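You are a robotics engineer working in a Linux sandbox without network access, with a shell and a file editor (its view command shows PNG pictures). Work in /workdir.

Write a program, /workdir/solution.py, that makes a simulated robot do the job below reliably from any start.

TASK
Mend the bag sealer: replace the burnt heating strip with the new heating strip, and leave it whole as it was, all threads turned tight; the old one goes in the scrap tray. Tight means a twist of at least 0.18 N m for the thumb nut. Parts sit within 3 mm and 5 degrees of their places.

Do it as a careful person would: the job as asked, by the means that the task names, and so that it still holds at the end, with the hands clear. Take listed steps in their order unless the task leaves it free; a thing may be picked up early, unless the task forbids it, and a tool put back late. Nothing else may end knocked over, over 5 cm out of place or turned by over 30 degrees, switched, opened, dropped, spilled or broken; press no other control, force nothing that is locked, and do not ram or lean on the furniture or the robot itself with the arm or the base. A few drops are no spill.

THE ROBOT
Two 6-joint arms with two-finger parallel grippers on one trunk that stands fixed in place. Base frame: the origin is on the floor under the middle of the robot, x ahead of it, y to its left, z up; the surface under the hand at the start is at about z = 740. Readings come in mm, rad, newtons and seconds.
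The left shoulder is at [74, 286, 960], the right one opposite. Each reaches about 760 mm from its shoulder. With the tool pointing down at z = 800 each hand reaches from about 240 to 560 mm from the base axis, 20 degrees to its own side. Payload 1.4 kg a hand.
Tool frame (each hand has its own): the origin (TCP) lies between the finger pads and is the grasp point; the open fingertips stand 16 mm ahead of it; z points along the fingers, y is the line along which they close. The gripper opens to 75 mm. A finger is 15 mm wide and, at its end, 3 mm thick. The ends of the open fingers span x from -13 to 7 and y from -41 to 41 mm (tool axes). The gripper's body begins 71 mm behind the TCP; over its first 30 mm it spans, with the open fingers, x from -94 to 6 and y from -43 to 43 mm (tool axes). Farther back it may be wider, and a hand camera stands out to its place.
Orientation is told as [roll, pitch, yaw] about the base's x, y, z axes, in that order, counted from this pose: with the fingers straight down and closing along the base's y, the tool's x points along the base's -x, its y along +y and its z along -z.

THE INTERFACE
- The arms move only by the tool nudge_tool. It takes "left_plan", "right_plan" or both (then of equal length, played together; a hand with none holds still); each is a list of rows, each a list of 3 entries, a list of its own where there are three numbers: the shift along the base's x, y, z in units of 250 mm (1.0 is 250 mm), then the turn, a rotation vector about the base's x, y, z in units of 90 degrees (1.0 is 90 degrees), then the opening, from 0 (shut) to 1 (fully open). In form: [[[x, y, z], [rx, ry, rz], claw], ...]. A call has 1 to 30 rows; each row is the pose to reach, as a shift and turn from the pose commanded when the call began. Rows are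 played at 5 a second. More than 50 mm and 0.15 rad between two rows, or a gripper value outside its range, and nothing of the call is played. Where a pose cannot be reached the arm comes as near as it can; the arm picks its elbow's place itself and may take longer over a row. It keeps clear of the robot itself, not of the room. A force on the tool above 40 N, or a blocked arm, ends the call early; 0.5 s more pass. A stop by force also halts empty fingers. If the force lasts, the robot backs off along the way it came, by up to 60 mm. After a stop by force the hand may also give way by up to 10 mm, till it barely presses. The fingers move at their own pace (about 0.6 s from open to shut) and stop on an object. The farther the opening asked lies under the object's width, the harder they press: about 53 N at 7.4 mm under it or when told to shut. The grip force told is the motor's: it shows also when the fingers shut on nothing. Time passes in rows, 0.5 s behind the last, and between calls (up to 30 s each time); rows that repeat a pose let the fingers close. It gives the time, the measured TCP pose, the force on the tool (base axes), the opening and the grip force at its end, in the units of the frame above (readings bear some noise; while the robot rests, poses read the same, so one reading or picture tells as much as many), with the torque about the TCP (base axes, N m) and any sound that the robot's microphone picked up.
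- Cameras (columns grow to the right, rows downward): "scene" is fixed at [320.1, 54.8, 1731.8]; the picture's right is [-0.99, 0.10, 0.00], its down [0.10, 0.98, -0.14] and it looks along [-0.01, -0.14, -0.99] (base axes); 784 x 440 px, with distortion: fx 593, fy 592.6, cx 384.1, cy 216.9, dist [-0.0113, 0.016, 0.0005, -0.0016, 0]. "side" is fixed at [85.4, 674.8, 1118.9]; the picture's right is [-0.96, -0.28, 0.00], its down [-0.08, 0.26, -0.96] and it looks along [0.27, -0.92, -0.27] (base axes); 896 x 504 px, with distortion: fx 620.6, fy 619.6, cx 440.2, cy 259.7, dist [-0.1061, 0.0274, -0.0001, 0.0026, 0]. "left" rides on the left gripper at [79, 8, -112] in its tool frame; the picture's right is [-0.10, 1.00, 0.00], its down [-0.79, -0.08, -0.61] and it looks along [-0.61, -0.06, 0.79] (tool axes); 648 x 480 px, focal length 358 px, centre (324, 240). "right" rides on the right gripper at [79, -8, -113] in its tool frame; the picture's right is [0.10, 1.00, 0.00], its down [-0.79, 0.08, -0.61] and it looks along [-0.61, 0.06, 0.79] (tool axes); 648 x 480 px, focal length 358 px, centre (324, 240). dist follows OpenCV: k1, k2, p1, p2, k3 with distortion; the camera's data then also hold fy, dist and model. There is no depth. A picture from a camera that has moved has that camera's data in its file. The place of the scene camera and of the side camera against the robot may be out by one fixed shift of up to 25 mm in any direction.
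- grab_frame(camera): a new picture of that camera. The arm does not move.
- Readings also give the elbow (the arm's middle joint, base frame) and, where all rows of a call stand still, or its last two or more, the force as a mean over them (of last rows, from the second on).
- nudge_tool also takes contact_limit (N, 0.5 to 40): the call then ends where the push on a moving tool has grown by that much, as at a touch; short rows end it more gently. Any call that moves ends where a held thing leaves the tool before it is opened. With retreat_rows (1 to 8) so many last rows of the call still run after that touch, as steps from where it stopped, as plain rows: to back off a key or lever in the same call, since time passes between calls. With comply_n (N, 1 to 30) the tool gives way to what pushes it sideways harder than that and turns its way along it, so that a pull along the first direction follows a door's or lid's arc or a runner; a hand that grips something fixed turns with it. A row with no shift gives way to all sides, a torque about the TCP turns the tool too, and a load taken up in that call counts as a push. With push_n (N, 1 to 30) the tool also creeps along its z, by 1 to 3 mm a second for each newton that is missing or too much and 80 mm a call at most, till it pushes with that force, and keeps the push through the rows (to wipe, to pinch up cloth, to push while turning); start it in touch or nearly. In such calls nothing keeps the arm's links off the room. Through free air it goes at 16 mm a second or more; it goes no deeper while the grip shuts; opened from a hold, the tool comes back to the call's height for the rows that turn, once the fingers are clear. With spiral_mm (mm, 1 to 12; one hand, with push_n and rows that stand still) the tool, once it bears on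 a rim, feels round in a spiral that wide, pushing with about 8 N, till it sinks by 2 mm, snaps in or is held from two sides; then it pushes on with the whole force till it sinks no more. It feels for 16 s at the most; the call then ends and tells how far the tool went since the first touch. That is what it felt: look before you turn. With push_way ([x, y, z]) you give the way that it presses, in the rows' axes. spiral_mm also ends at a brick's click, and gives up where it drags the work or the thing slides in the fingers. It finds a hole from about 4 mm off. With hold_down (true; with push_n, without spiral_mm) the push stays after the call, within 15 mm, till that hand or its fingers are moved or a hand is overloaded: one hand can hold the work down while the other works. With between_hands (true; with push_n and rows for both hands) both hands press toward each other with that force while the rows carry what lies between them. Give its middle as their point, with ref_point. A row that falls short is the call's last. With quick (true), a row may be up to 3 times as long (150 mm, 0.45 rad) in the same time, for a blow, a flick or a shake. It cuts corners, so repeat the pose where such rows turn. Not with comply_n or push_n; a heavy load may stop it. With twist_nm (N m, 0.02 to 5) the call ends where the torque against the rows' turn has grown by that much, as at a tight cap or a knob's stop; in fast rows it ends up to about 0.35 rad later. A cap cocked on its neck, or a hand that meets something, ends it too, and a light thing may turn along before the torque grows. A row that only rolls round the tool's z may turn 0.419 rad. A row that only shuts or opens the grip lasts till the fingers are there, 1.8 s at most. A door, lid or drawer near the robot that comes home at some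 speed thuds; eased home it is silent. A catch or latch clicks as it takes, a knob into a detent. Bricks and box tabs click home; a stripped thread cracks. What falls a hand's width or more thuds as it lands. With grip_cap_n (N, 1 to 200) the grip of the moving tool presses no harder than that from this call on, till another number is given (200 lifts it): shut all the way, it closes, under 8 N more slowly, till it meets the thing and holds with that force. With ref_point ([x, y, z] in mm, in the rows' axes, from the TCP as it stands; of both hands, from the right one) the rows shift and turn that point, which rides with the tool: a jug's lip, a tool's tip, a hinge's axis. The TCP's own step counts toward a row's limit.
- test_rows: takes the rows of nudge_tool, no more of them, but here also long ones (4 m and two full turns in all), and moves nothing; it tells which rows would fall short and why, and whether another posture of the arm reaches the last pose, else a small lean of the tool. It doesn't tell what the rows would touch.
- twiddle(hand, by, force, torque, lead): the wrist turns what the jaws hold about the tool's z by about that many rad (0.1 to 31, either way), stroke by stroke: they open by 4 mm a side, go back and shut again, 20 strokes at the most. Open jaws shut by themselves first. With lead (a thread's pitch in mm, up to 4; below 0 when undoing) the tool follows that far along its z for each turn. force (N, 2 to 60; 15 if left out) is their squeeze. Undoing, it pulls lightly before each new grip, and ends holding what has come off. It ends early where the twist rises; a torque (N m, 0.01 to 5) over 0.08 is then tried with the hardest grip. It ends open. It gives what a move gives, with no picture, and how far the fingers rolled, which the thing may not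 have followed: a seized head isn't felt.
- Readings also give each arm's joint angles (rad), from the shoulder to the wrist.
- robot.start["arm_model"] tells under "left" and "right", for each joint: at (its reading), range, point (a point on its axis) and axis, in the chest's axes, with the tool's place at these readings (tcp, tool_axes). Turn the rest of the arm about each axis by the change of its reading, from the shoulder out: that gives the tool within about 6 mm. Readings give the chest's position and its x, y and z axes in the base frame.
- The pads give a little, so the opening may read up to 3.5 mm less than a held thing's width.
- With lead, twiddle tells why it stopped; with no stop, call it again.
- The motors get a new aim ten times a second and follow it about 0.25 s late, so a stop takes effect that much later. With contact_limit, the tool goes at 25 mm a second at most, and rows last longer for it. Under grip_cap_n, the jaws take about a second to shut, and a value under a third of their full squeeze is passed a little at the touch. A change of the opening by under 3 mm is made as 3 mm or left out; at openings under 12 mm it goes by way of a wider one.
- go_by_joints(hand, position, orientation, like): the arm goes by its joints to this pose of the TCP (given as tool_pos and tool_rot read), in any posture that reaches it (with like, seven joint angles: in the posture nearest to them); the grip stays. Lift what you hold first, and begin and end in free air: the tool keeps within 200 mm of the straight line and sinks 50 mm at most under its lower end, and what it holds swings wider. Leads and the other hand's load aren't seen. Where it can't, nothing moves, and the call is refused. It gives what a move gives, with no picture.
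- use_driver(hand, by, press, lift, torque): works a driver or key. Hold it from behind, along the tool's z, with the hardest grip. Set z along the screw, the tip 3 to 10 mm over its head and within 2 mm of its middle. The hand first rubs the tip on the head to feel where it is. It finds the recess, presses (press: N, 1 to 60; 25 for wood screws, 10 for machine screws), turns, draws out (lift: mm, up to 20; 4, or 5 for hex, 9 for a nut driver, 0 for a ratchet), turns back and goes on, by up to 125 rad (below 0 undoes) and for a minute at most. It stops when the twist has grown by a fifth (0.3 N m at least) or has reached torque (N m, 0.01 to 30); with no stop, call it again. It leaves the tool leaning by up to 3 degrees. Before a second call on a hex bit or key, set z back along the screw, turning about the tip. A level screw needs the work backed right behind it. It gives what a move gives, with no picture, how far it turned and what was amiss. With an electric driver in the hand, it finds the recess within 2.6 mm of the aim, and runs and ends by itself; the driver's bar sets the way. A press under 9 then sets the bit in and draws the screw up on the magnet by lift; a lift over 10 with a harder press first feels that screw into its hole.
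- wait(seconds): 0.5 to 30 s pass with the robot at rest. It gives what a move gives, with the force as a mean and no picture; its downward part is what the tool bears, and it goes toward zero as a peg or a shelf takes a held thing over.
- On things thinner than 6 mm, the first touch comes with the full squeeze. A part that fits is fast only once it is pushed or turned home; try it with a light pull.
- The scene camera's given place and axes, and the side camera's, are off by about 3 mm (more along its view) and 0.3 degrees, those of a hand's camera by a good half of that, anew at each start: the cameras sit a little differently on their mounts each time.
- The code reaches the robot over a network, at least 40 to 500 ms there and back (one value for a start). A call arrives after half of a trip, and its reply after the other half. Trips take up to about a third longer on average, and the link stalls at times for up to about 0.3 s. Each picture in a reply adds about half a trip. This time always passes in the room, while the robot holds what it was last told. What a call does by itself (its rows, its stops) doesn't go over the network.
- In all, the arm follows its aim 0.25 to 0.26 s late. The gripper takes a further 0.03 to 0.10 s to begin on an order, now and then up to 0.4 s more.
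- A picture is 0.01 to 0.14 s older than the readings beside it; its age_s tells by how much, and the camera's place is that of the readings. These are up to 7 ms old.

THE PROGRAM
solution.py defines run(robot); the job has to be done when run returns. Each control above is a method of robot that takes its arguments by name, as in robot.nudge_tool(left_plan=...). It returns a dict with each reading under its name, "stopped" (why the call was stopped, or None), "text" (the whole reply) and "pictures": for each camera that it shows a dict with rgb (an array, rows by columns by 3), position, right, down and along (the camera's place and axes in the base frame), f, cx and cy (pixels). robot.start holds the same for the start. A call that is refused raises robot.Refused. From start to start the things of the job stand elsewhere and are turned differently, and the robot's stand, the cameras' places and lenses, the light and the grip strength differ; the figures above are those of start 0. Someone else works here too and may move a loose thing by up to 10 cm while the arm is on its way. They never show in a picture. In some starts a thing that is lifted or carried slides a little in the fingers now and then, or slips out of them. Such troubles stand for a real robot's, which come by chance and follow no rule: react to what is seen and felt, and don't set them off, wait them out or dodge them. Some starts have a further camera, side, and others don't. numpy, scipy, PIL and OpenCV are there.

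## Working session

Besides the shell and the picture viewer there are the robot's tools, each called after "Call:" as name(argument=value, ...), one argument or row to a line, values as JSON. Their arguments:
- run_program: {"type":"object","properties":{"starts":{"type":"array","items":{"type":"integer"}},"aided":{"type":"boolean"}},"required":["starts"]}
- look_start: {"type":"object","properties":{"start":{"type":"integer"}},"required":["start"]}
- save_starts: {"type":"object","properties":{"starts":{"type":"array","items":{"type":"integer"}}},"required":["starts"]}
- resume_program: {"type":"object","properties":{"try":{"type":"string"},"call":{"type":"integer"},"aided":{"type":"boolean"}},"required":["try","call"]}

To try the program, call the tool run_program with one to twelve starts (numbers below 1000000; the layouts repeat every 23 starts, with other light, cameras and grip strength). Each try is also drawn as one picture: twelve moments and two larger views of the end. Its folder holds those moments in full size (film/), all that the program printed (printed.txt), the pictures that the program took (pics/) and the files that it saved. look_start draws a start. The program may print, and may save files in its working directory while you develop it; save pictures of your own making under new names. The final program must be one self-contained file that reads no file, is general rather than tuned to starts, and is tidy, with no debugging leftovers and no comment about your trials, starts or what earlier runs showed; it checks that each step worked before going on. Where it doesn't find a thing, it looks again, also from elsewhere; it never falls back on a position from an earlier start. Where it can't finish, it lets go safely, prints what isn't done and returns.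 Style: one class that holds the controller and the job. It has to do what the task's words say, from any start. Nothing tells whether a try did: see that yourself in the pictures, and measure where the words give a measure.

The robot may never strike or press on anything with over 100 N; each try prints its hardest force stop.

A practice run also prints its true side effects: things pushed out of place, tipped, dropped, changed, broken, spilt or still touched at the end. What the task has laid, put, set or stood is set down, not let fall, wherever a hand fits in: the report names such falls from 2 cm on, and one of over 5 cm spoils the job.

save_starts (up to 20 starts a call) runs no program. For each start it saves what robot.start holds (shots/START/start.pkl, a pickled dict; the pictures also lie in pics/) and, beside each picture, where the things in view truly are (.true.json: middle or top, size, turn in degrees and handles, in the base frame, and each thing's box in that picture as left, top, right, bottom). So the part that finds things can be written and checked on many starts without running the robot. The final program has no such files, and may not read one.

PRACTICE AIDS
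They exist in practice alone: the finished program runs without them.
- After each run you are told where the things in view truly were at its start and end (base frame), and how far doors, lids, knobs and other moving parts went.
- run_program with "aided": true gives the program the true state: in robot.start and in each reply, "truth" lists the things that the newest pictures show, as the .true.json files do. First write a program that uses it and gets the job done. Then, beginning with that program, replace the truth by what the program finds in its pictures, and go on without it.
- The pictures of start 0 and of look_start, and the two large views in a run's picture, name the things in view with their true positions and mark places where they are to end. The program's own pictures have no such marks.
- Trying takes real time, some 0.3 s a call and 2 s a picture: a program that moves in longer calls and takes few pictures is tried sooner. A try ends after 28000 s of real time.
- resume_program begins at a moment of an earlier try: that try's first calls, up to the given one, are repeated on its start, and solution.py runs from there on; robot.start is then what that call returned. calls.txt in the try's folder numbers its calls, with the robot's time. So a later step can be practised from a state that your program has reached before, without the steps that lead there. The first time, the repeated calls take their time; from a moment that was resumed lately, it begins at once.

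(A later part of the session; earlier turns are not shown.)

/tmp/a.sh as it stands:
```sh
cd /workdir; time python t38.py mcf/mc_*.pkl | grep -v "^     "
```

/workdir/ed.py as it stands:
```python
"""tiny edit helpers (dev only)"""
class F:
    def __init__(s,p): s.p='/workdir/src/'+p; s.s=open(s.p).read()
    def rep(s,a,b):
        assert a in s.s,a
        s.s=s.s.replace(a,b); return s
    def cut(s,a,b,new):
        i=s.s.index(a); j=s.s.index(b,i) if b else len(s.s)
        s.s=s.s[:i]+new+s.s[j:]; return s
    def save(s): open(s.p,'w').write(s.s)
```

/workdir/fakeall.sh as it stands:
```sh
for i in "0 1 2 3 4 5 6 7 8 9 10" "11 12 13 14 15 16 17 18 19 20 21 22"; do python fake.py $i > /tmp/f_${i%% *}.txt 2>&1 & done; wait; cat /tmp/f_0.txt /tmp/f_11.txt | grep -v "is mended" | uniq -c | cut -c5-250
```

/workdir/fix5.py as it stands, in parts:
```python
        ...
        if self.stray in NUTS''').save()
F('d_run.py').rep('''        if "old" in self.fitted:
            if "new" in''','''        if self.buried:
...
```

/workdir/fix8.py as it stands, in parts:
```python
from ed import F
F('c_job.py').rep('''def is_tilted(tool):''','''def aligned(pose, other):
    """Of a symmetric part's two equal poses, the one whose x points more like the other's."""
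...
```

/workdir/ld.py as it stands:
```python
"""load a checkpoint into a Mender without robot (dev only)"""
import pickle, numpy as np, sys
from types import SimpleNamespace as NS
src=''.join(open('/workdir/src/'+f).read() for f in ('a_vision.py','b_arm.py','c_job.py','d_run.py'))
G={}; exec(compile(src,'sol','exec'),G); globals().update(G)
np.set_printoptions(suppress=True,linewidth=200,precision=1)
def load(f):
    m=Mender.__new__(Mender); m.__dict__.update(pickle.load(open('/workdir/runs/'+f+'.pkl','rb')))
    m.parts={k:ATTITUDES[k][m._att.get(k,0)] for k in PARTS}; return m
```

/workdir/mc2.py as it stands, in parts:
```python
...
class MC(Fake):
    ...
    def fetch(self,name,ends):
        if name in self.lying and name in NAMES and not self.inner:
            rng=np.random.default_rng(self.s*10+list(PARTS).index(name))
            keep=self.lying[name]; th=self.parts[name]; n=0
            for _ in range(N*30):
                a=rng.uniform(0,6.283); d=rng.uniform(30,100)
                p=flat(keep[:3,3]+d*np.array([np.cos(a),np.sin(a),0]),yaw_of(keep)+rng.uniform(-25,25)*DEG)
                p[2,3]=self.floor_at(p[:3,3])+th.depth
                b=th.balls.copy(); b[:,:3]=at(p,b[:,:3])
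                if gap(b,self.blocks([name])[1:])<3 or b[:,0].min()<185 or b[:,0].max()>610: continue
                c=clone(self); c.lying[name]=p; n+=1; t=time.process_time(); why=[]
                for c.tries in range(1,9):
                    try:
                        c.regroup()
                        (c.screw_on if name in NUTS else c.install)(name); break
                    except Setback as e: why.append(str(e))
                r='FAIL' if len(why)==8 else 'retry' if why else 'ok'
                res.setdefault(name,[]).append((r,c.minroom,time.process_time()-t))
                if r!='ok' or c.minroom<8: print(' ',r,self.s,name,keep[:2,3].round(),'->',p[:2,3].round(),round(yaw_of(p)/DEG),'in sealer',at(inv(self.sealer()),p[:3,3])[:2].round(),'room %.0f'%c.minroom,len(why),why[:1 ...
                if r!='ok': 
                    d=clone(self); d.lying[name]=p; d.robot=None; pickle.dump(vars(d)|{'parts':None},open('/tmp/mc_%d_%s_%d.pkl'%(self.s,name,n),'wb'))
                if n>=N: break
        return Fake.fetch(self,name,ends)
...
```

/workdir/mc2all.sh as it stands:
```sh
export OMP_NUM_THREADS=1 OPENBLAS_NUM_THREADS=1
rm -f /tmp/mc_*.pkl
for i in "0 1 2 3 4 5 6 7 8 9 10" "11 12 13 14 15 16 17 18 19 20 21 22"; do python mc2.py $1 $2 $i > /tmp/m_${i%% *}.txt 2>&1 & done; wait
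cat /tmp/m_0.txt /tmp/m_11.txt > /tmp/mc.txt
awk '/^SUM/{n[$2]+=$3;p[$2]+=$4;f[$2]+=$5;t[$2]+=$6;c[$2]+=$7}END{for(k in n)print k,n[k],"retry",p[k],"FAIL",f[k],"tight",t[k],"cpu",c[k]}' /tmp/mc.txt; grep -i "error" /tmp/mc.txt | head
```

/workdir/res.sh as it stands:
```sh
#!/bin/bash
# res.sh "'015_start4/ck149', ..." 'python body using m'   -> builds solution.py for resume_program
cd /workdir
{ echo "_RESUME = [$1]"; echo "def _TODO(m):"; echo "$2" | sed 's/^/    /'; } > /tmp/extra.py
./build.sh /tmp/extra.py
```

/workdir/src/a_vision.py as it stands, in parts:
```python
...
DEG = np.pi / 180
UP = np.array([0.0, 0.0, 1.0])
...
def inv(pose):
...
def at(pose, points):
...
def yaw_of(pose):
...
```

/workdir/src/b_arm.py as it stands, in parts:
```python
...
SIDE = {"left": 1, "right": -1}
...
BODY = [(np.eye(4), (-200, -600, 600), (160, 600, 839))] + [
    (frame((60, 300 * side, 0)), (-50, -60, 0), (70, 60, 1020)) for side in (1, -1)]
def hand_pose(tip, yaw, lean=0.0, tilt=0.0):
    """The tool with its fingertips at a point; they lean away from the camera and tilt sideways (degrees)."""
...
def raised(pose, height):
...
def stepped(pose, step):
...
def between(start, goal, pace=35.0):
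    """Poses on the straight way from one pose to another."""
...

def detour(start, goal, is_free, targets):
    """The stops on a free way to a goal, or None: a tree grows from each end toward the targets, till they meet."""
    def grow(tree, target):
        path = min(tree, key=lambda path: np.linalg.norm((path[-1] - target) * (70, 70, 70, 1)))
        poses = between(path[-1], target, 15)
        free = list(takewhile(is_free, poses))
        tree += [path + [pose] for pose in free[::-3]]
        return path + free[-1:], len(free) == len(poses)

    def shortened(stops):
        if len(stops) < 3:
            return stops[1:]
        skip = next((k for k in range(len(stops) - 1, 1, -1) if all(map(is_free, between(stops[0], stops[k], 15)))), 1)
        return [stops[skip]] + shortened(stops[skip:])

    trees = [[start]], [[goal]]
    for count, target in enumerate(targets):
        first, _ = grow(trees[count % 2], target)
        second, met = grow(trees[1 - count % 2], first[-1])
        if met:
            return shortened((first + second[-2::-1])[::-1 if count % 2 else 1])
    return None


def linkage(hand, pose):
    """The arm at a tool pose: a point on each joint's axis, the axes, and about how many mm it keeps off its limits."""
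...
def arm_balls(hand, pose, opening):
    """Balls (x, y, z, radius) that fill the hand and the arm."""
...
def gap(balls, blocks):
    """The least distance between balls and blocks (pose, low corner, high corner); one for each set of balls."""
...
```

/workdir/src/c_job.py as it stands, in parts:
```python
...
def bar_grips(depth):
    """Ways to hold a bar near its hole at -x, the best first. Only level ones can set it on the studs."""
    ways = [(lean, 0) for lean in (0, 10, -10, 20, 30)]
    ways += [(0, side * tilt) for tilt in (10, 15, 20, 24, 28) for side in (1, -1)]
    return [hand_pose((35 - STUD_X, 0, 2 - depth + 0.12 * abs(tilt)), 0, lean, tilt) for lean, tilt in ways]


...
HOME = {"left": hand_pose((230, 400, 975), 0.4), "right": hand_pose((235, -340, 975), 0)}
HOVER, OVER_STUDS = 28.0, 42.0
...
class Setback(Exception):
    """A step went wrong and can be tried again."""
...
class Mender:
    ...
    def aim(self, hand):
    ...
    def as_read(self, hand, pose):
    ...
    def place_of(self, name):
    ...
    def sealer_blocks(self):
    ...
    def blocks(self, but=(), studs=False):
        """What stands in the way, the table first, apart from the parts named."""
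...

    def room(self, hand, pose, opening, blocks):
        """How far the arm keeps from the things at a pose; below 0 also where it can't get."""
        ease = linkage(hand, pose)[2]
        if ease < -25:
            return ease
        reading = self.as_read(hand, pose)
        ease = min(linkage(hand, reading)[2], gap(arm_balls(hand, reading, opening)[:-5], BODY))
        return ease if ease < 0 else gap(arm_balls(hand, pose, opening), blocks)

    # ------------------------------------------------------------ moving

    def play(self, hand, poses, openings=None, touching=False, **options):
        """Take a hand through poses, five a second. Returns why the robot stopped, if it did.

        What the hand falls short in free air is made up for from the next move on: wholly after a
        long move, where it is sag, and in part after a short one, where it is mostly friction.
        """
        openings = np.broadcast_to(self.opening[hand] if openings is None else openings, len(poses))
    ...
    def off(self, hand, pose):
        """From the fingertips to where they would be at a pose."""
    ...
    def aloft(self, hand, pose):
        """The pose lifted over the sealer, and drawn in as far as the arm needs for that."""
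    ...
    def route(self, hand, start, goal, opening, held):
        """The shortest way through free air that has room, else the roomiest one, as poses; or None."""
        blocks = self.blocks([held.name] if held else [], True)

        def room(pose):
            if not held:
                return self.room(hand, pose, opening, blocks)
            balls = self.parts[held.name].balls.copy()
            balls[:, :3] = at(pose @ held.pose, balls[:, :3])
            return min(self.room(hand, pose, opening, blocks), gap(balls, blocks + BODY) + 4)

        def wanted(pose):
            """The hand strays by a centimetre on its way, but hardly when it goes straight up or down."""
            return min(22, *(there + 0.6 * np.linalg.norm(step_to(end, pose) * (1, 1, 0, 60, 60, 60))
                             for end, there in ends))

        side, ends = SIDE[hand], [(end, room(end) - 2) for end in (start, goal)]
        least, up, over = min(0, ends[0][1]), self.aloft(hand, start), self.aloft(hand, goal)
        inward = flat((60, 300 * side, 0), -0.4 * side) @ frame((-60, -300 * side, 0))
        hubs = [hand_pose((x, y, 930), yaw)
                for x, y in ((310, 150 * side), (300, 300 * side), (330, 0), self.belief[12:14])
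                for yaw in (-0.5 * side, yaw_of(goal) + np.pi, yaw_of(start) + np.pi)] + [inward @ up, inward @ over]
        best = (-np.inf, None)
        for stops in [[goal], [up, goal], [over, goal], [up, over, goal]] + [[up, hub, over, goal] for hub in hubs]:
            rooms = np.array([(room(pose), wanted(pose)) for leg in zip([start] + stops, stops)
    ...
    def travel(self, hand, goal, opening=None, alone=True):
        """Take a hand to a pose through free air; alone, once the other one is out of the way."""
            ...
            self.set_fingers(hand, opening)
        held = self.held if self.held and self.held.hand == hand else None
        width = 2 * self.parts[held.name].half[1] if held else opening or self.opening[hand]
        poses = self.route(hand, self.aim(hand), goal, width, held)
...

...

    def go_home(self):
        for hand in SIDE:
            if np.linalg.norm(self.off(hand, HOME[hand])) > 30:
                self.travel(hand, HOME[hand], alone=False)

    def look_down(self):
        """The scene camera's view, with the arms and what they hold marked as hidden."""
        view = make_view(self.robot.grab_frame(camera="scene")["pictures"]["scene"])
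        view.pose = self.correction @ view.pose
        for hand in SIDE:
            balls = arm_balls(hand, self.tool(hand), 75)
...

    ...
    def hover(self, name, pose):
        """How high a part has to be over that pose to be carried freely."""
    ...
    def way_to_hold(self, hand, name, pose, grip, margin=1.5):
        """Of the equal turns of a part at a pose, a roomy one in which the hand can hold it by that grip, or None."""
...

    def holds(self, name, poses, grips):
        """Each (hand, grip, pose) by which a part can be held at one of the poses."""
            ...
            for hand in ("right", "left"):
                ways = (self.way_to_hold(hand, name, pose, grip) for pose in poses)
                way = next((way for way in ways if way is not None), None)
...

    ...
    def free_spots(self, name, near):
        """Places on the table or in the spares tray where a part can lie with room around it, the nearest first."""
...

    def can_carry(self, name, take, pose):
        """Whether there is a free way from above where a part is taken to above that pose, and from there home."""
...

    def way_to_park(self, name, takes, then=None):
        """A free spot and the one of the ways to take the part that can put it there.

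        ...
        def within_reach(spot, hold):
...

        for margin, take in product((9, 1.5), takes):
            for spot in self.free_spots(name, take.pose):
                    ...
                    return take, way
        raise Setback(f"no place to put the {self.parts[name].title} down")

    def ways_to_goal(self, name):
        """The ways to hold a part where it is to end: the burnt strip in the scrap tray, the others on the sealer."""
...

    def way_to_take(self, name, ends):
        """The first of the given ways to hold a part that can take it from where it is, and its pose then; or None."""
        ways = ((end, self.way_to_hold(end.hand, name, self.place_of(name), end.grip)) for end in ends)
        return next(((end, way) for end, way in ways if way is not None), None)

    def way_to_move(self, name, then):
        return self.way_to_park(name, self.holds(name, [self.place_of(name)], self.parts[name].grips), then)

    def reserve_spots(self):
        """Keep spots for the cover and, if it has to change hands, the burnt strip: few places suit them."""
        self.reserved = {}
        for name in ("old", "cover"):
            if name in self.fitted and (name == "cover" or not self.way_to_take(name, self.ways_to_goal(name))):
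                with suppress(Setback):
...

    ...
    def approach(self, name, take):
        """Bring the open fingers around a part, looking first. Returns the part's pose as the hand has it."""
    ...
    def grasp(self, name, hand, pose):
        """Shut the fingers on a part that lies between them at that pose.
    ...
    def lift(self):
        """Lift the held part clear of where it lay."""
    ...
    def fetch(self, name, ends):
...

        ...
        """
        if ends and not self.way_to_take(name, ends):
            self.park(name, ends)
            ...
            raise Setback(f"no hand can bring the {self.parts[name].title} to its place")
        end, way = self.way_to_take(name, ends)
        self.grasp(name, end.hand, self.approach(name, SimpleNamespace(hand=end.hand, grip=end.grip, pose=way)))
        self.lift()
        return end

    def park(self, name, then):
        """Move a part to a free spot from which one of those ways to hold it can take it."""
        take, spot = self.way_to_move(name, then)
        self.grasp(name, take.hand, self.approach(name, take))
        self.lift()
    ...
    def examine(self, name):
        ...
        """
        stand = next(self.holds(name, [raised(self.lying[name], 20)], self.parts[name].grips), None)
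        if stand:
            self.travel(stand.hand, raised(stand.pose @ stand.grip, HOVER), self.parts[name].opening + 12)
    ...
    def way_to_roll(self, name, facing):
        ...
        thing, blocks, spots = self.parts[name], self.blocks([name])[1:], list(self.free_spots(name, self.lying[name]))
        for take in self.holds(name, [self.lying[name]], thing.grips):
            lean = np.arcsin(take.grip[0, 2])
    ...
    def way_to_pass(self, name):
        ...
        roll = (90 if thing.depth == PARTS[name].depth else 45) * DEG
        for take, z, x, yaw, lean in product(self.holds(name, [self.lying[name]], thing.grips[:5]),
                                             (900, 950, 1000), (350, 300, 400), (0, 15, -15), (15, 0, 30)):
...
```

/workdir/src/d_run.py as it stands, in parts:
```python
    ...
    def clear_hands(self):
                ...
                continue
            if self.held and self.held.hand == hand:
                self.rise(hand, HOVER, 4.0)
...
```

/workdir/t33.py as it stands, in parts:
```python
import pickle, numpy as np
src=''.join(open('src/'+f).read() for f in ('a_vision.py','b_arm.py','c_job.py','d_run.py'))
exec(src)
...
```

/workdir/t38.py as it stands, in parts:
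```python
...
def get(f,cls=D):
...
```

```bash
cd /workdir; python - <<'EOF'
from ed import F
f=F('c_job.py')
f.rep('''    ways += [(0, side * tilt) for tilt in (10, 15, 20, 24, 28) for side in (1, -1)]
''','''    ways += [(lean, side * tilt) for lean in (0, 20) for tilt in (10, 15, 20, 24, 28) for side in (1, -1)]
''')
f.cut('''    def room(self, hand, pose, opening, blocks):''','''    # ------------------------------------------------------------ moving''','''    def room(self, hand, pose, opening, blocks, held=None):
        """How far the arm, and a part that it holds, keep from the things at a pose; below 0 where it can't get."""
        ease = linkage(hand, pose)[2]
        if ease < -25:
            return ease
        reading = self.as_read(hand, pose)
        ease = min(linkage(hand, reading)[2], gap(arm_balls(hand, reading, opening)[:-5], BODY))
        room = ease if ease < 0 else gap(arm_balls(hand, pose, opening), blocks)
        if held:
            balls = self.parts[held.name].balls.copy()
            balls[:, :3] = at(pose @ held.pose, balls[:, :3])
            room = min(room, gap(balls, blocks + BODY) + 4)
        return room

    def held_by(self, hand):
        return self.held if self.held and self.held.hand == hand else None

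''')
f.cut('''        blocks = self.blocks([held.name] if held else [], True)

        def room(pose):''','''        def wanted(pose):''','''        room = partial(self.room, hand, opening=opening, blocks=self.blocks([held.name] if held else [], True), held=held)

''')
f.rep('''        held = self.held if self.held and self.held.hand == hand else None
        width''','''        held = self.held_by(hand)
        width''')
f.cut('''    def go_home(self):''','''    def look_down(self):''','''    def go_home(self):
        """Take the hands out of the way; one that holds a bar is turned till that has room."""
        for hand, home in HOME.items():
            if np.linalg.norm(self.off(hand, home)) > 30:
                ways = [stepped(home, np.r_[0, 0, 0, yaw * UP]) for yaw in (0, 0.6, -0.6, 1.2, -1.2)]
                room = partial(self.room, hand, opening=30, blocks=self.sealer_blocks(), held=self.held_by(hand))
                self.travel(hand, max(ways, key=lambda way: min(room(way), 25)) if self.held_by(hand) else home,
                            alone=False)

''')
f.cut('''    def can_carry(self''','''    def way_to_park(self''','''    def can_get_to(self, name, take):
        """Whether there is a free way from home to above a part that is held like that."""
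        above = raised(take.pose @ take.grip, HOVER)
        return self.route(take.hand, HOME[take.hand], above, self.parts[name].opening, None)

    def can_carry(self, name, take, pose):
        """Whether there is a free way from above where a part is taken to above that pose."""
        start, goal = (raised(end @ take.grip, self.hover(name, end)) for end in (take.pose, pose))
        return self.route(take.hand, start, goal, 24, SimpleNamespace(name=name, pose=inv(take.grip)))

    def takes(self, name, grips):
        """Each (hand, grip, pose) by which a part can be reached and held where it is."""
        return (take for take in self.holds(name, [self.place_of(name)], grips) if self.can_get_to(name, take))

''')
f.cut('''        for margin, take in product((9, 1.5), takes):''','''        raise Setback(f"no place to put''','''        def spots_for(take, margin):
            for spot in self.free_spots(name, take.pose):
                way = self.way_to_hold(take.hand, name, spot, take.grip, margin)
                if (way is not None and self.room(take.hand, raised(way @ take.grip, 60), 32, self.blocks()) > 20
                        and any(within_reach(spot, hold) for hold in then or [take])):
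                    yield SimpleNamespace(hand=take.hand, grip=take.grip, pose=way)

        for margin, some in zip((9, 1.5), tee(takes)):
            for take in some:
                for put in islice(spots_for(take, margin), 0, 60, 1 + 4 * (self.tries > 1)):
                    if self.can_carry(name, take, put.pose) and self.can_get_to(name, put):
                        return take, put.pose
''')
f.cut('''    def way_to_take(self''','''    def reserve_spots''','''    def way_to_take(self, name, ends):
        """The first of the given ways to hold a part that can bring it there, and how it is taken then; or None."""
        for end in ends:
            pose = self.way_to_hold(end.hand, name, self.place_of(name), end.grip)
            take = SimpleNamespace(hand=end.hand, grip=end.grip, pose=pose)
            if pose is not None and self.can_get_to(name, take) and self.can_carry(name, take, end.pose):
                return end, take
        return None

    def way_to_move(self, name, then):
        return self.way_to_park(name, self.takes(name, self.parts[name].grips), then)

''')
f.cut('''        if ends and not self.way_to_take(name, ends):''','''        self.lift()
        return end''','''        way = self.way_to_take(name, ends)
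        if ends and not way:
            self.park(name, ends)
            way = self.way_to_take(name, ends)
        if not way:
            raise Setback(f"no hand can bring the {self.parts[name].title} to its place")
        end, take = way
        self.grasp(name, take.hand, self.approach(name, take))
''')
f.rep("for take in self.holds(name, [self.lying[name]], thing.grips):","for take in self.takes(name, thing.grips):")
f.rep("product(self.holds(name, [self.lying[name]], thing.grips[:5]),","product(self.takes(name, thing.grips[:5]),")
f.rep('''        stand = next(self.holds(name, [raised(self.lying[name], 20)], self.parts[name].grips), None)
''','''        stands = self.holds(name, [raised(self.lying[name], 20)], self.parts[name].grips)
        stand = next((stand for stand in stands if self.can_get_to(name, stand)), None)
''')
f.rep("islice(spots_for(take, margin), 0, 60, 1 + 4 * (self.tries > 1))","islice(spots_for(take, margin), 8)")
f.save()
F('d_run.py').rep("if self.held and self.held.hand == hand:","if self.held_by(hand):").save()
EOF
grep -n "def clear_hands" src/*.py; awk 'length>120' src/[a-d]*.py; bash /tmp/a.sh; time bash fakeall.sh
```

```text
src/d_run.py:45:    def clear_hands(self):
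        room = partial(self.room, hand, opening=opening, blocks=self.blocks([held.name] if held else [], True), held=held)
            draws = np.random.default_rng(self.tries).uniform((200, -100, 790, -1.7, 0), (400, 560, 980, 1.7, 30), (80, 5))
mcf/mc_14_cover_7.pkl [ 204. -254.] 94
  ok ['cover:r10', '->(225,-260)', 'cover:r0']
mcf/mc_15_new_1.pkl [ 356. -160.] -98
   no place to put the new strip down [] holds 0
mcf/mc_16_cover_8.pkl [ 329. -110.] 94
  ok ['cover:r28', '->(255,-125)', 'cover:r0']
mcf/mc_17_cover_3.pkl [ 303. -315.] -59
  ok ['cover:r0']
mcf/mc_17_cover_4.pkl [ 275. -340.] -41
  ok ['cover:r10', '->(270,-335)', 'cover:r0']
mcf/mc_17_cover_6.pkl [ 309. -326.] -66
  ok ['cover:r0']
mcf/mc_17_cover_8.pkl [ 250. -293.] -78
  ok ['cover:r0']
mcf/mc_17_new_6.pkl [203.  -0.] 94
  ok ['new:r20', '->(300,-5)', 'new:r0']
mcf/mc_18_new_4.pkl [200. -85.] -84
  ok ['new:r10']
mcf/mc_19_new_2.pkl [ 230. -204.] -107
  ok ['new:r0']
mcf/mc_22_cover_8.pkl [ 351. -297.] 90
  ok ['cover:r0']
mcf/mc_3_cover_2.pkl [ 375. -426.] 84
  ok ['cover:r20', '->(315,-425)', 'cover:r10']
mcf/mc_3_cover_4.pkl [ 345. -398.] 72
  ok ['cover:r10', '->(300,-410)', 'cover:r0']
mcf/mc_3_cover_6.pkl [ 337. -500.] 50
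  ok ['cover:r0']
mcf/mc_3_cover_8.pkl [ 368. -445.] 69
  ok ['cover:r10', '->(300,-425)', 'cover:r0']
mcf/mc_6_cover_7.pkl [205. 226.] 93
  ok ['cover:r30', '->(285,-125)', 'cover:r0']
mcf/mc_7_new_7.pkl [ 208. -153.] -89
  ok ['new:r10', '->(240,-170)', 'new:r0']
mcf/mc_9_cover_2.pkl [460.  51.] 8
  ok ['cover:l20', '->(270,-155)', 'cover:r0']
mcf/mc_9_cover_3.pkl [404.  69.] -1
  ok ['cover:r25', '->(270,-155)', 'cover:r0']
mcf/mc_9_new_1.pkl [ 199. -204.] 88
   no place to put the new strip down [] holds 0
mcf/mc_9_new_2.pkl [ 191. -206.] 88
  ok ['new:r15', '->(270,-170)', 'new:r0']
  1 0 ok ->(315,10) ->(300,-50) cover:r0 ->(375,-95) old:r0 ->(326,146) new:r0 cover:r0 front:l25 rear:r10 t717 cpu10 leaf100
  1 1 ok ->(330,145) ->(300,-290) cover:r0 ->(390,85) old:l20 ->(383,282) new:r0 cover:r0 front:l15 rear:r0 t706 cpu10 leaf102
  1 2 ok ->(420,145) ->(300,-290) cover:r0 ->(345,-50) old:l10 ->(366,228) new:r0 cover:r0 front:l15 rear:r10 t709 cpu10 leaf103
  1 3 ok ->(360,100) ->(285,-260) cover:r0 ->(300,-410) old:r0 ->(375,-80) old:l0 ->(377,194) new:r0 cover:r0 front:l20 rear:r10 t747 cpu13 leaf102
  1 4 ok ->(300,160) ->(300,-260) cover:r0 ->(345,-20) old:l0 ->(344,268) new:r0 cover:r0 front:l15 rear:r0 t704 cpu11 leaf999
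  1 5 ok ->(300,175) ->(300,-275) cover:r0 ->(345,-35) old:l0 ->(391,277) new:r0 cover:r0 front:l15 rear:r10 t709 cpu11 leaf97
  1 6 ok ->(375,40) ->(375,-50) cover:r0 ->(240,190) old:r0 ->(300,-125) old:l0 ->(438,143) new:r0 cover:r0 front:l25 rear:r0 t736 cpu20 leaf138
  1 7 ok ->(345,25) ->(330,-50) cover:r0 ->(375,-95) old:r0 ->(364,136) new:r0 cover:r0 front:r15 rear:r0 t676 cpu9 leaf88
  1 8 ok ->(390,175) ->(330,-245) cover:r0 ->(405,-230) old:l10 ->(383,276) new:r0 cover:r0 front:l15 rear:r15 t710 cpu15 leaf999
  1 9 ok new:r24 ->(270,-155) ->(405,250) ->(255,-380) cover:r0 ->(375,55) old:r0 ->(326,144) new:r0 cover:r0 front:l15 rear:r10 t740 cpu12 leaf105
  1 10 ok ->(315,-35) ->(300,-365) cover:r0 ->(405,55) old:r0 ->(390,-260) old:r30 ->(396,159) new:r0 cover:r0 front:r15 rear:r15 t713 cpu14 leaf999
  1 11 ok ->(300,85) ->(345,-320) cover:r0 ->(330,-125) old:l10 ->(361,200) new:r0 cover:r0 front:l15 rear:r15 t686 cpu11 leaf107
  1 12 ok ->(315,70) ->(330,-5) cover:r0 ->(525,-110) old:r0 ->(319,157) new:r0 cover:r0 front:l15 rear:r0 t685 cpu19 leaf46
  1 13 ok ->(300,85) ->(360,-290) cover:r0 ->(360,-95) old:l20 ->(385,193) new:r0 cover:r0 front:l15 rear:r15 t697 cpu10 leaf94
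  1 14 ok ->(375,145) ->(315,-275) cover:r0 ->(225,-215) old:r0 ->(450,25) old:l0 ->(406,271) new:r0 cover:r0 front:l35 rear:r0 t756 cpu13 leaf999
  1 15 ok ->(330,-5) ->(240,-380) cover:r0 ->(420,70) old:r0 ->(348,146) new:r0 cover:r0 front:r15 rear:r10 t707 cpu11 leaf134
  1 16 ok ->(345,250) ->(345,-335) cover:r0 ->(345,-140) old:r0 ->(338,145) new:r0 cover:r0 front:l15 rear:r15 t678 cpu11 leaf100
  1 17 ok ->(420,370) ->(315,-200) cover:r0 ->(285,-290) old:l0 ->(461,255) new:r0 cover:r0 front:l15 rear:r10 t734 cpu18 leaf999
  1 18 ok ->(375,40) ->(300,-350) cover:r0 ->(345,-185) old:r0 ->(336,150) new:r0 cover:r0 front:r15 rear:r15 t688 cpu11 leaf999
  1 19 ok ->(345,10) ->(315,-380) cover:r0 ->(360,-200) old:r0 ->(361,126) new:r0 cover:r0 front:r15 rear:r10 t705 cpu9 leaf99
  1 20 ok ->(390,85) ->(300,-440) cover:r0 ->(240,-200) old:r0 ->(405,10) old:l0 ->(433,180) new:r0 cover:r0 front:r30 rear:r15 t733 cpu12 leaf999
  1 21 ok ->(420,250) ->(375,-275) cover:r0 ->(375,-80) old:r0 ->(347,146) new:r0 cover:r0 front:l15 rear:r10 t699 cpu9 leaf71
  1 22 ok ->(315,85) ->(315,-380) cover:r0 ->(330,-200) old:r0 ->(390,85) old:l0 ->(338,276) new:r0 cover:r0 front:l15 rear:r10 t749 cpu13 leaf82
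real	1m8.339s
user	1m0.168s
sys	0m0.636s

real	2m56.919s
user	4m44.121s
sys	0m1.520s
```

```bash
cd /workdir; python - <<'EOF'
from ed import F
f=F('c_job.py')
f.rep('''        room = partial(self.room, hand, opening=opening, blocks=self.blocks([held.name] if held else [], True), held=held)
''','''        blocks = self.blocks([held.name] if held else [], True)
        room = partial(self.room, hand, opening=opening, blocks=blocks, held=held)
''')
f.rep('''            draws = np.random.default_rng(self.tries).uniform((200, -100, 790, -1.7, 0), (400, 560, 980, 1.7, 30), (80, 5))
            targets = (hand_pose((x, y * side, z), yaw + np.arctan2((y - 300) * side, x - 60), lean)
                       for x, y, z, yaw, lean in draws)
            stops = detour(start, goal, lambda pose: room(pose) > max(least, wanted(pose) - 8), targets) or stops
''','''            targets = random_poses(hand, 80, self.tries)
            stops = detour(start, goal, lambda pose: room(pose) > max(least, wanted(pose) - 8), targets) or stops
''')
f.save()
F('b_arm.py').rep('''def detour(''','''def random_poses(hand, count, seed):
    """Tool poses scattered over the near part of the table."""
    draws = np.random.default_rng(seed).uniform((200, -100, 790, -1.7, 0), (400, 560, 980, 1.7, 30), (count, 5))
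    return [hand_pose((x, y * SIDE[hand], z), yaw + np.arctan2((y - 300) * SIDE[hand], x - 60), lean)
            for x, y, z, yaw, lean in draws]


def detour(''').save()
EOF
sed -i 's/self.s\*10+list/self.s*10+1000+list/' mc2.py; time bash mc2all.sh 8 cover,new; grep -v "mended\|SUM" /tmp/mc.txt | cut -c1-230
```

```text
new 184 retry 0 FAIL 3 tight 0 cpu 102.302
cover 184 retry 0 FAIL 2 tight 1 cpu 238.708
  ok 3 cover [ 300. -410.] -> [ 346. -400.] 79 in sealer [-321.   85.] room 7 0 [] cover:r10 ->(300,-410) cover:r0 cpu5
  FAIL 9 new [ 270. -155.] -> [ 200. -207.] 88 in sealer [-138.  225.] room 69 8 ['no place to put the new strip down']  cpu0
  FAIL 9 cover [375.  55.] -> [447.  71.] -1 in sealer [176.  24.] room 35 8 ['no place to put the strip cover down']  cpu1
  FAIL 10 new [ 309. -178.] -> [ 372. -208.] 88 in sealer [-51. 119.] room 68 8 ['no place to put the new strip down']  cpu1
  FAIL 12 cover [ 525. -110.] -> [503. -62.] 74 in sealer [ 23. -65.] room 25 8 ['no place to put the strip cover down']  cpu1
  FAIL 15 new [ 257. -173.] -> [ 328. -233.] -85 in sealer [-106.   79.] room 69 8 ['no place to put the new strip down']  cpu1
real	5m37.932s
user	10m19.164s
sys	0m1.865s
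```

```bash
cd /workdir; rm -rf mcf2; mkdir mcf2; cp /tmp/mc_*.pkl mcf2/; python t39.py mcf2/*.pkl | cut -c1-420; python t38.py mcf2/*.pkl
```

```text
mcf2/mc_10_new_8.pkl {'spares': ([307.0, -145.0], -93), 'scrap': ([379.0, 182.0], 171), 'new': ([372.0, -208.0], 88), 'front': ([315.0, -35.0], 46), 'rear': ([300.0, -365.0], -15), 'cover': ([405.0, 55.0], -12), 'old': ([396.0, 159.0], -9)} [ 488. -151.] 93
   0 []
mcf2/mc_12_cover_4.pkl {'spares': ([246.0, -123.0], -83), 'scrap': ([339.0, 177.0], 179), 'front': ([315.0, 70.0], -42), 'rear': ([330.0, -5.0], 68), 'cover': ([503.0, -62.0], 74), 'old': ([319.0, 157.0], -1)} [434. -68.] 76
   2 [(5, -73, 40, 35, 'r', 0), (4, -100, 40, 35, 'r', 0)]
mcf2/mc_15_new_2.pkl {'spares': ([252.0, -173.0], -89), 'scrap': ([341.0, 165.0], -161), 'new': ([328.0, -233.0], -85), 'front': ([330.0, -5.0], 48), 'rear': ([240.0, -380.0], -64), 'cover': ([420.0, 70.0], 6), 'old': ([348.0, 146.0], 19)} [ 423. -140.] 81
   8 [(3, -100, 20, -28, 'r', 1), (2, 0, 20, 10, 'r', 0), (2, -35, 20, 10, 'l', 0), (2, -35, 20, 0, 'r', 0), (2, -35, 10, 10, 'r', 0), (2, -35, 0, 10, 'r', 0), (2, -100, 20, -20, 'r', 1), (2, -100, 10, -20, 'r', 1)]
mcf2/mc_9_cover_6.pkl {'spares': ([271.0, -161.0], -92), 'scrap': ([326.0, 144.0], -178), 'front': ([405.0, 250.0], -8), 'rear': ([255.0, -380.0], -62), 'cover': ([447.0, 71.0], -1), 'old': ([326.0, 144.0], 2)} [ 443. -106.] 81
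   19 [(4, -73, 40, 35, 'r', 0), (4, -73, 40, 35, 'l', 0), (3, -73, 40, 28, 'r', 0), (3, -73, 40, 28, 'l', 0), (3, -100, 40, 35, 'r', 0), (3, -100, 40, 35, 'l', 0), (3, -100, 30, 35, 'r', 0), (3, -100, 30, 35, 'l', 0), (2, 0, 10, -10, 'l', 0), (2, 0, 0, -10, 'l', 0), (2, 0, -10, -10, 'l', 0), (2, -73, 30, 20, 'r', 0), (2, -73, 30, 20, 'l', 0), (2, -100, 30, 28, 'r', 0)]
mcf2/mc_9_new_2.pkl {'spares': ([271.0, -161.0], -92), 'scrap': ([326.0, 144.0], -178), 'new': ([200.0, -207.0], 88), 'front': ([405.0, 250.0], -8), 'rear': ([255.0, -380.0], -62), 'cover': ([375.0, 55.0], 6), 'old': ([326.0, 144.0], 2)} [ 443. -106.] 81
   0 []
mcf2/mc_10_new_8.pkl [ 372. -208.] 88
   no place to put the new strip down [] holds 0
mcf2/mc_12_cover_4.pkl [503. -62.] 74
   no place to put the strip cover down [] holds 0
mcf2/mc_15_new_2.pkl [ 328. -233.] -85
   no place to put the new strip down [] holds 0
mcf2/mc_9_cover_6.pkl [447.  71.] -1
   no place to put the strip cover down [] holds 0
mcf2/mc_9_new_2.pkl [ 200. -207.] 88
   no place to put the new strip down [] holds 0
```

```bash
cd /workdir; time bash mc2all.sh 6 front,rear; grep -v "mended\|SUM" /tmp/mc.txt | cut -c1-230
```

```text
front 138 retry 0 FAIL 0 tight 0 cpu 150.195
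rear 138 retry 0 FAIL 0 tight 5 cpu 172.983
  ok 1 rear [ 300. -290.] -> [ 353. -370.] 87 in sealer [-339.   71.] room 8 0 [] rear:r30 ->(300,-335) rear:r0 cpu8
  ok 9 rear [ 255. -380.] -> [ 348. -350.] -74 in sealer [-256.   56.] room 7 0 [] rear:r41 ->(270,-245) rear:r10 cpu3
  ok 14 rear [ 315. -275.] -> [ 393. -301.] 52 in sealer [-232.   46.] room 2 0 [] rear:r44 ->(315,-170) rear:r0 cpu2
  ok 15 rear [ 240. -380.] -> [ 187. -393.] -44 in sealer [-287.  194.] room 3 0 [] rear:r15 ->(240,-395) rear:r10 cpu6
  ok 22 rear [ 315. -380.] -> [ 375. -376.] -18 in sealer [-342.  107.] room 0 0 [] rear:r10 cpu4
real	5m15.381s
user	9m51.367s
sys	0m1.085s
```

```bash
cd /workdir; python - <<'EOF'
from ed import F
f=F('c_job.py')
f.rep('''    def holds(self, name, poses, grips):''','''    def holds(self, name, poses, grips, margin=1.5):''')
f.rep('''ways = (self.way_to_hold(hand, name, pose, grip) for pose in poses)''','''ways = (self.way_to_hold(hand, name, pose, grip, margin) for pose in poses)''')
f.cut('''    def takes(self''','''    def way_to_park(self''','''    def takes(self, name, grips):
        """Each (hand, grip, pose) by which a part can be reached and held where it is; if need be, without room."""
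        holds = partial(self.holds, name, [self.place_of(name)], grips)
        return (take for take in holds(1.5 if any(holds()) else -3) if self.can_get_to(name, take))

''')
f.save()
EOF
python t38.py mcf2/*.pkl mcf/mc_15_new_1.pkl mcf/mc_9_new_1.pkl; ./res.sh "'062_start144/ck258'" "m.tries=1
m.run()"
```

```text
mcf2/mc_10_new_8.pkl [ 372. -208.] 88
  ok ['new:r10', '->(390,-215)', 'new:r0']
mcf2/mc_12_cover_4.pkl [503. -62.] 74
   no place to put the strip cover down [] holds 0
mcf2/mc_15_new_2.pkl [ 328. -233.] -85
  ok ['new:r0', '->(255,-170)', 'new:r0']
mcf2/mc_9_cover_6.pkl [447.  71.] -1
  ok ['cover:r0', '->(375,55)', 'cover:r0']
mcf2/mc_9_new_2.pkl [ 200. -207.] 88
  ok ['new:r10', '->(270,-170)', 'new:r0']
mcf/mc_15_new_1.pkl [ 356. -160.] -98
   no place to put the new strip down [] holds 0
mcf/mc_9_new_1.pkl [ 199. -204.] 88
  ok ['new:r10', '->(270,-170)', 'new:r0']
```

Call:
resume_program(
  try="062_start144",
  call=258,
)

```text
start 144: the program ran to its end; ended at 1233 s after 277 calls; force stops 0; side effects: none; picture: runs/063_start144/film.png
truly, at the start (base frame, mm): bag sealer middle [460.0, -120.0, 803.0], turned -104.0 degrees; new heating strip middle [254.0, -145.0, 748.0], turned 95.0 degrees; strip cover middle [471.0, -94.0, 823.0], turned -104.0 degrees; thumb nut middle [497.0, 11.0, 836.0], turned -104.0 degrees; thumb nut middle [445.0, -199.0, 836.0], turned -104.0 degrees; scrap tray top [438.0, 143.0, 744.0], turned -180.0 degrees; sealer arm middle [397.0, -387.0, 958.0], turned to 140.0 degrees (shut 0.0, open 140.0); spares tray middle [281.0, -122.0, 748.0], turned -84.0 degrees; scrap tray middle [438.0, 143.0, 748.0], turned -180.0 degrees; bag sealer leaflet middle [722.0, -174.0, 873.0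], turned -100.0 degrees
truly, at the end (base frame, mm): bag sealer middle [459.0, -120.0, 803.0], turned -104.0 degrees; new heating strip middle [470.0, -93.0, 821.0], turned 76.0 degrees; strip cover middle [470.0, -95.0, 823.0], turned -104.0 degrees; thumb nut middle [495.0, 11.0, 836.0], turned -99.0 degrees; thumb nut middle [444.0, -199.0, 836.0], turned 168.0 degrees; burnt heating strip middle [428.0, 121.0, 751.0], turned 180.0 degrees; scrap tray top [438.0, 143.0, 744.0], turned -180.0 degrees; sealer arm middle [398.0, -387.0, 958.0], turned to 140.0 degrees (shut 0.0, open 140.0); spares tray middle [281.0, -123.0, 748.0], turned -84.0 degrees; scrap tray middle [438.0, 143.0, 748.0], turned -180.0 degrees
truly, parts that move: sealer arm turns from 0 (shut) to 140 (open) degrees: 140 at the start, 140 to 140 on the way, 140 at the end
resume 062_start144/ck258.pkl 10.4
Setback: no free way for the right hand.
Setback: the strip cover slipped out of the fingers.
The sealer is mended.
cpu 54
```

```bash
cd /workdir; X=locate W=200 ./sb.sh 063_start144 SETBACK 22 12 1 2>&1 | cut -c1-200; cat sb.sh
```

```text
 614.6 #258 > install cover
 614.6 #258 > fetch cover
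 614.6 #258 > park cover
 614.6 #258 > way_to_park cover
 614.6 #258 spot right [ 225. -425. 751.] [ 0. 0. -90.1] cpu 3.38
 614.6 #258 > approach cover
 624.7 #259 r n22 d[ 4.1 -130.2 -140.5] r[ 0.8 -12.4 -33.3] -> [248.8, -467.1, 847.5] F[0.6, -2.1, -0.7] M[0.04, 0.01, 0.03] w43.8 0N 
 628.2 #260 r n14 d[ 18.8 -65.7 -60.4] r[-7. 3.8 82. ] -> [269, -535.6, 787.4] F[-0.8, -0.5, -0.2] M[0.02, 0.01, 0.01] w43.8 0N 
 629.7 #262 r n2 d[ 1.9 -6.2 -3. ] r[-0.1 0.2 1.6] -> [269.8, -539.8, 783.4] F[-0.6, -0.4, 0.4] M[-0.03, 0.02, -0.06] w43.8 0N 
 631.2 #264 r n2 d[ 0.2 -0.6 -10.3] r[-0.1 -0.3 -0.7] -> [271.2, -541.7, 775.1] F[0.5, 0.8, 0] M[0.01, -0.02, -0.02] w43.8 0N 
#!/bin/bash
# sb.sh run pattern before after : log lines round the first setback that matches
n=$(grep -n "SETBACK.*$2" runs/$1/log.txt | head -${5:-1} | tail -1 | cut -d: -f1)
sed -n "$((n>$3?n-$3:1)),$((n+$4))p" runs/$1/log.txt | grep -vE "${X:-NOTHING}" | sed -E 's/ +/ /g; s/sd \[.*//; s/\.0([],])/\1/g; s/nudge //; s/.contact_limit.: 15/cl/; s/ \[.stops so far: [0-9]+.\]//' | cut -c1-${W:-175}
```

```bash
cd /workdir; grep -n SETBACK runs/063_start144/log.txt; X=locate W=220 ./sb.sh 063_start144 "no free" 30 25 1 2>&1
```

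```text
39: 664.8 #281 !! SETBACK install no free way for the right hand
94: 735.3 #327 !! SETBACK lift the strip cover slipped out of the fingers
 629.7 #262 r n2 d[ 1.9 -6.2 -3. ] r[-0.1 0.2 1.6] -> [269.8, -539.8, 783.4] F[-0.6, -0.4, 0.4] M[-0.03, 0.02, -0.06] w43.8 0N 
 631.2 #264 r n2 d[ 0.2 -0.6 -10.3] r[-0.1 -0.3 -0.7] -> [271.2, -541.7, 775.1] F[0.5, 0.8, 0] M[0.01, -0.02, -0.02] w43.8 0N 
 633.2 #265 r n6 d[ -0.3 0.1 -16.6] r[ 0.4 0. -0.1] {cl} -> [269.6, -540.5, 759.4] F[0.5, 1.2, 2.2] M[0.07, 0.05, 0.01] w43.8 0N 
 634.7 #266 r n3 d[ 0. -0. -0.] r[-0. -0. -0.] -> [269.6, -539.7, 759.2] F[-0.6, -0.9, 0.6] M[0.02, 0.03, 0.01] w23.4 54N 
 634.7 #266 > lift
 637.2 #267 r n9 d[-1.1 1.9 29.2] r[ 0.1 0.3 -0. ] -> [267.2, -536.9, 783.2] F[-1.1, -0.4, -0.9] M[-0.07, 0.07, 0.01] w23.4 54N 
 637.2 #267 CHECKPOINT lift 267
 637.2 #267 > put
 644.0 #268 r n22 d[-34.3 185.4 2.8] r[ 4.2 -3.7 -139.7] -> [233.9, -352.2, 788.1] F[-0.7, 0.6, -0.2] M[0.06, 0, -0.01] w23.4 54N 
 644.0 #269 held [-71.8 -0.4 22.4] [-179.9 -10.8 -179.7]
 645.7 #270 r n3 d[ -0.1 1.6 -14.4] r[-1.3 -0.1 0.3] -> [234.8, -350.3, 774.5] F[-1.1, -0.6, -0.2] M[0.05, 0.01, 0.01] w23.4 54N 
 647.4 #271 r n5 d[ -0.5 -0.2 -15.2] r[-0.1 0.3 0.1] {cl} -> [234.1, -352.6, 760.4] F[0.9, -0.1, 1.5] M[-0.08, -0.01, -0.01] w23.4 54N 
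 648.6 #272 r n2 d[ 0.3 -2. 1.5] r[-0.9 -0.2 -0.1] -> [232.3, -352.9, 760.6] F[-0.3, 0.1, -0.8] M[0.07, 0.02, -0.02] w23.4 54N 
 650.1 #273 r n3 d[ 0. -0. -0.] r[-0. -0. 0.] -> [232.4, -353.1, 760.6] F[-0.4, -0.3, 0.2] M[0.01, -0.01, 0.03] w32.4 0N 
 651.7 #274 r n4 d[-1.7 -0.5 27.7] r[-0.4 0.2 0. ] -> [231.5, -353.1, 787.1] F[-0.1, 0.1, 0.5] M[0, 0, -0.01] w32.4 0N 
 651.7 #274 CHECKPOINT put 274
 651.7 #274 > approach cover
 656.1 #275 r n10 d[ 1.2 -2.2 -2.4] r[11.9 -0.1 0.3] -> [234.8, -357.9, 786.3] F[0.3, -0.6, 0.3] M[0.02, 0.01, 0.01] w44.4 0N 
 657.9 #277 r n3 d[ -3.3 -1. -14. ] r[ 0.6 0.3 -0.1] -> [231.6, -358.5, 771.4] F[0, -0.3, 0.6] M[-0.02, 0.02, 0] w44.4 0N 
 659.6 #278 r n5 d[ -0.6 0.5 -15.7] r[-0.1 -0.1 0. ] {cl} -> [230, -358.1, 757.6] F[0.1, 1, 0] M[-0.03, 0, -0.01] w44.4 0N 
 660.7 #279 r n2 d[ 0. -0. -1.8] r[ 0. -0. 0.] {cl} -> [230.2, -358.5, 755.9] F[0.3, 0.4, 0.3] M[-0.06, 0.03, -0.02] w44.4 0N 
 662.2 #280 r n3 d[ 0. -0. -0.] r[-0. -0. 0.] -> [229.6, -358.4, 755.3] F[0.7, -0.6, 0.3] M[-0.01, 0, 0] w23.4 54N 
 662.2 #280 > lift
 664.8 #281 r n9 d[-0.9 -0.9 28.9] r[ 0.2 -0.1 0.2] -> [227, -356.9, 782] F[-0.4, 0, -1.8] M[0.07, -0.03, 0.02] w23.4 54N 
 664.8 #281 CHECKPOINT lift 281
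 664.8 #281 !! SETBACK install no free way for the right hand
 664.8 #281 > regroup
 664.8 #281 > regroup
 668.6 #282 r n8 d[-0.9 0.5 27.3] r[-0. -0. 0.] -> [226.2, -356.6, 809.5] F[0.2, 0.4, -0.9] M[0.04, 0.02, 0.01] w23.4 54N 
 674.7 #283 r n21 d[ 17.5 19.7 179.3] r[ -4.1 0.7 124.3] -> [244.8, -337.9, 989.6] F[-0.4, 1.2, -1.2] M[-0.04, 0, 0.01] w23.4 54N 
 674.7 #286 > set_aside
 674.7 #286 > way_to_park cover
 674.7 #286 spot right [ 270. -125. 755.] [ 0. 0. 89.9] cpu 0.35
 674.7 #286 > put
 678.9 #287 r n9 d[ 28. 149.8 -200.5] r[-0.9 -0.7 55.3] -> [273.2, -187.2, 790.7] F[0.1, 0.1, -1] M[-0.04, 0.01, -0.02] w23.4 54N 
 678.9 #288 held [-69.5 0.4 6.7] [ 179.3 0.2 -179.9]
 680.6 #289 r n3 d[ 0.2 -0.3 -15. ] r[-0.7 0.9 0.5] -> [273.4, -188.2, 775.7] F[0, -1, -0.7] M[-0.03, -0.02, -0.01] w23.4 54N 
 682.4 #290 r n5 d[ 0. 0.4 -14.8] r[ 0.3 -0.1 -0.3] {cl} -> [274.5, -187.4, 761.9] F[-0.5, 0.2, 2.7] M[-0.13, 0, -0.02] w23.4 54N 
 683.5 #291 r n2 d[1.1 0.1 1. ] r[ 0.1 0.1 -0. ] -> [274.7, -187.7, 762] F[-0.7, 0.1, 0.2] M[-0.05, 0.01, 0] w23.4 54N 
 685.0 #292 r n3 d[ 0. 0. -0.] r[ 0. -0. 0.] -> [274.7, -187.6, 762] F[0, -1.2, -0.5] M[-0.02, -0.01, -0.01] w32.4 0N 
 686.5 #293 r n4 d[ 0.2 -0.2 27.8] r[-0.1 0. -0. ] -> [274.2, -188.5, 786.8] F[0.4, -0.1, -0.3] M[0.02, 0.03, 0] w32.4 0N 
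 686.5 #293 CHECKPOINT put 293
 686.5 #293 > find_things
 690.1 #294 r n14 d[ -29.7 -149.3 200.7] r[ 1.6 -0.8 -90.1] -> [245.1, -337.6, 987.6] F[-0.2, 0.5, -0.2] M[0.01, -0.02, 0.02] w32.4 0N 
```

```bash
cd /workdir; cat > t40.py <<'EOF'
from ld import *
import time
m=load('063_start144/ck281')
ends=m.ways_to_goal('cover'); h=m.held; start=m.aim('right'); goal=raised(ends[0].pose,OVER_STUDS)@inv(h.pose)
b=m.blocks(['cover'],True)
print(start[:3,3],yaw_of(start)/DEG,goal[:3,3],yaw_of(goal)/DEG,m.room('right',start,24,b,h),m.room('right',goal,24,b,h),linkage('right',m.as_read('right',goal))[2],linkage('right',m.as_read('right',start))[2])
for m.tries in range(8):
    t=time.process_time(); r=m.route('right',start,goal,24,h); print(m.tries,r and len(r),r and min(m.room('right',p,24,b,h) for p in r),time.process_time()-t)
up,over=m.aloft('right',start),m.aloft('right',goal)
for a,c in ((start,up),(up,over),(over,goal)):
    print([(round(m.room('right',p,24,b)),round(m.room('right',p,24,b,h))) for p in between(a,c,15)])
EOF
python t40.py
```

```text
[ 220.  -355.9  783.4] 90.02335476200766 [ 447.3 -168.2  877.5] -105.07181734857426 23.668796860707403 18.5 59.89093648819488 53.55903831301339
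0 31 18.5 1.7749071349999999
1 None None 1.8375481900000001
2 27 17.444306446999292 1.2946008840000003
3 None None 1.826505353
4 26 18.5 1.9972603639999997
5 None None 1.808855372
6 None None 1.7916009339999999
7 27 18.5 2.132474279
[(45, 35), (47, 47), (47, 47), (47, 47), (47, 47), (47, 47), (47, 47), (48, 48)]
[(36, 36), (28, 28), (24, 24), (16, 16), (4, 4), (-2, -2), (-4, -4), (-4, -5), (-9, -20), (4, -30), (9, -18), (14, -7), (19, 4), (22, 11), (25, 19), (22, 22), (22, 22), (27, 24), (36, 21), (47, 18), (50, 22), (53, 30), (59, 39)]
[(48, 31), (37, 18)]
```

```bash
cd /workdir; python - <<'EOF'
from ed import F
f=F('c_job.py')
f.rep("random_poses(hand, 80, self.tries)","random_poses(hand, 200, self.tries)")
f.rep('''                for yaw in (-0.5 * side, yaw_of(goal) + np.pi, yaw_of(start) + np.pi)] + [inward @ up, inward @ over]
''','''                for yaw in (-0.5 * side, yaw_of(goal) + np.pi, yaw_of(start) + np.pi)]
        hubs += [inward @ up, inward @ over, hand_pose((220, 200 * side, 930), 0.8 * side)]
''')
f.save()
F('b_arm.py').rep("uniform((200, -100, 790, -1.7, 0), (400, 560, 980, 1.7, 30)","uniform((180, -50, 800, -1.7, -5), (380, 520, 980, 1.7, 25)").save()
EOF
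python t40.py | head -9; sed -i 's/, hand_pose((220, 200 \* side, 930), 0.8 \* side)\]/]#HUB/' src/c_job.py; python t40.py | head -9;  sed -i 's/\]#HUB/, hand_pose((220, 200 * side, 930), 0.8 * side)]/' src/c_job.py; grep -n "hubs +=" src/c_job.py
```

```text
[ 220.  -355.9  783.4] 90.02335476200766 [ 447.3 -168.2  877.5] -105.07181734857426 23.668796860707403 18.5 59.89093648819488 53.55903831301339
0 33 18.5 1.889431133
1 30 18.5 2.075857315
2 26 18.5 1.4305020630000005
3 27 18.5 2.041574745
4 31 18.5 1.6306806099999989
5 27 18.5 2.6960283819999997
6 32 18.5 2.3962616500000014
7 25 16.900534498234897 2.1567446760000006
[ 220.  -355.9  783.4] 90.02335476200766 [ 447.3 -168.2  877.5] -105.07181734857426 23.668796860707403 18.5 59.89093648819488 53.55903831301339
0 33 18.5 1.834862502
1 30 18.5 1.9777604100000001
2 26 18.5 1.3604671640000001
3 27 18.5 2.0036443110000004
4 31 18.5 1.6345248559999996
5 27 18.5 2.755126872
6 32 18.5 2.192507461
7 25 16.900534498234897 1.9368322249999999
269:        hubs += [inward @ up, inward @ over, hand_pose((220, 200 * side, 930), 0.8 * side)]
```

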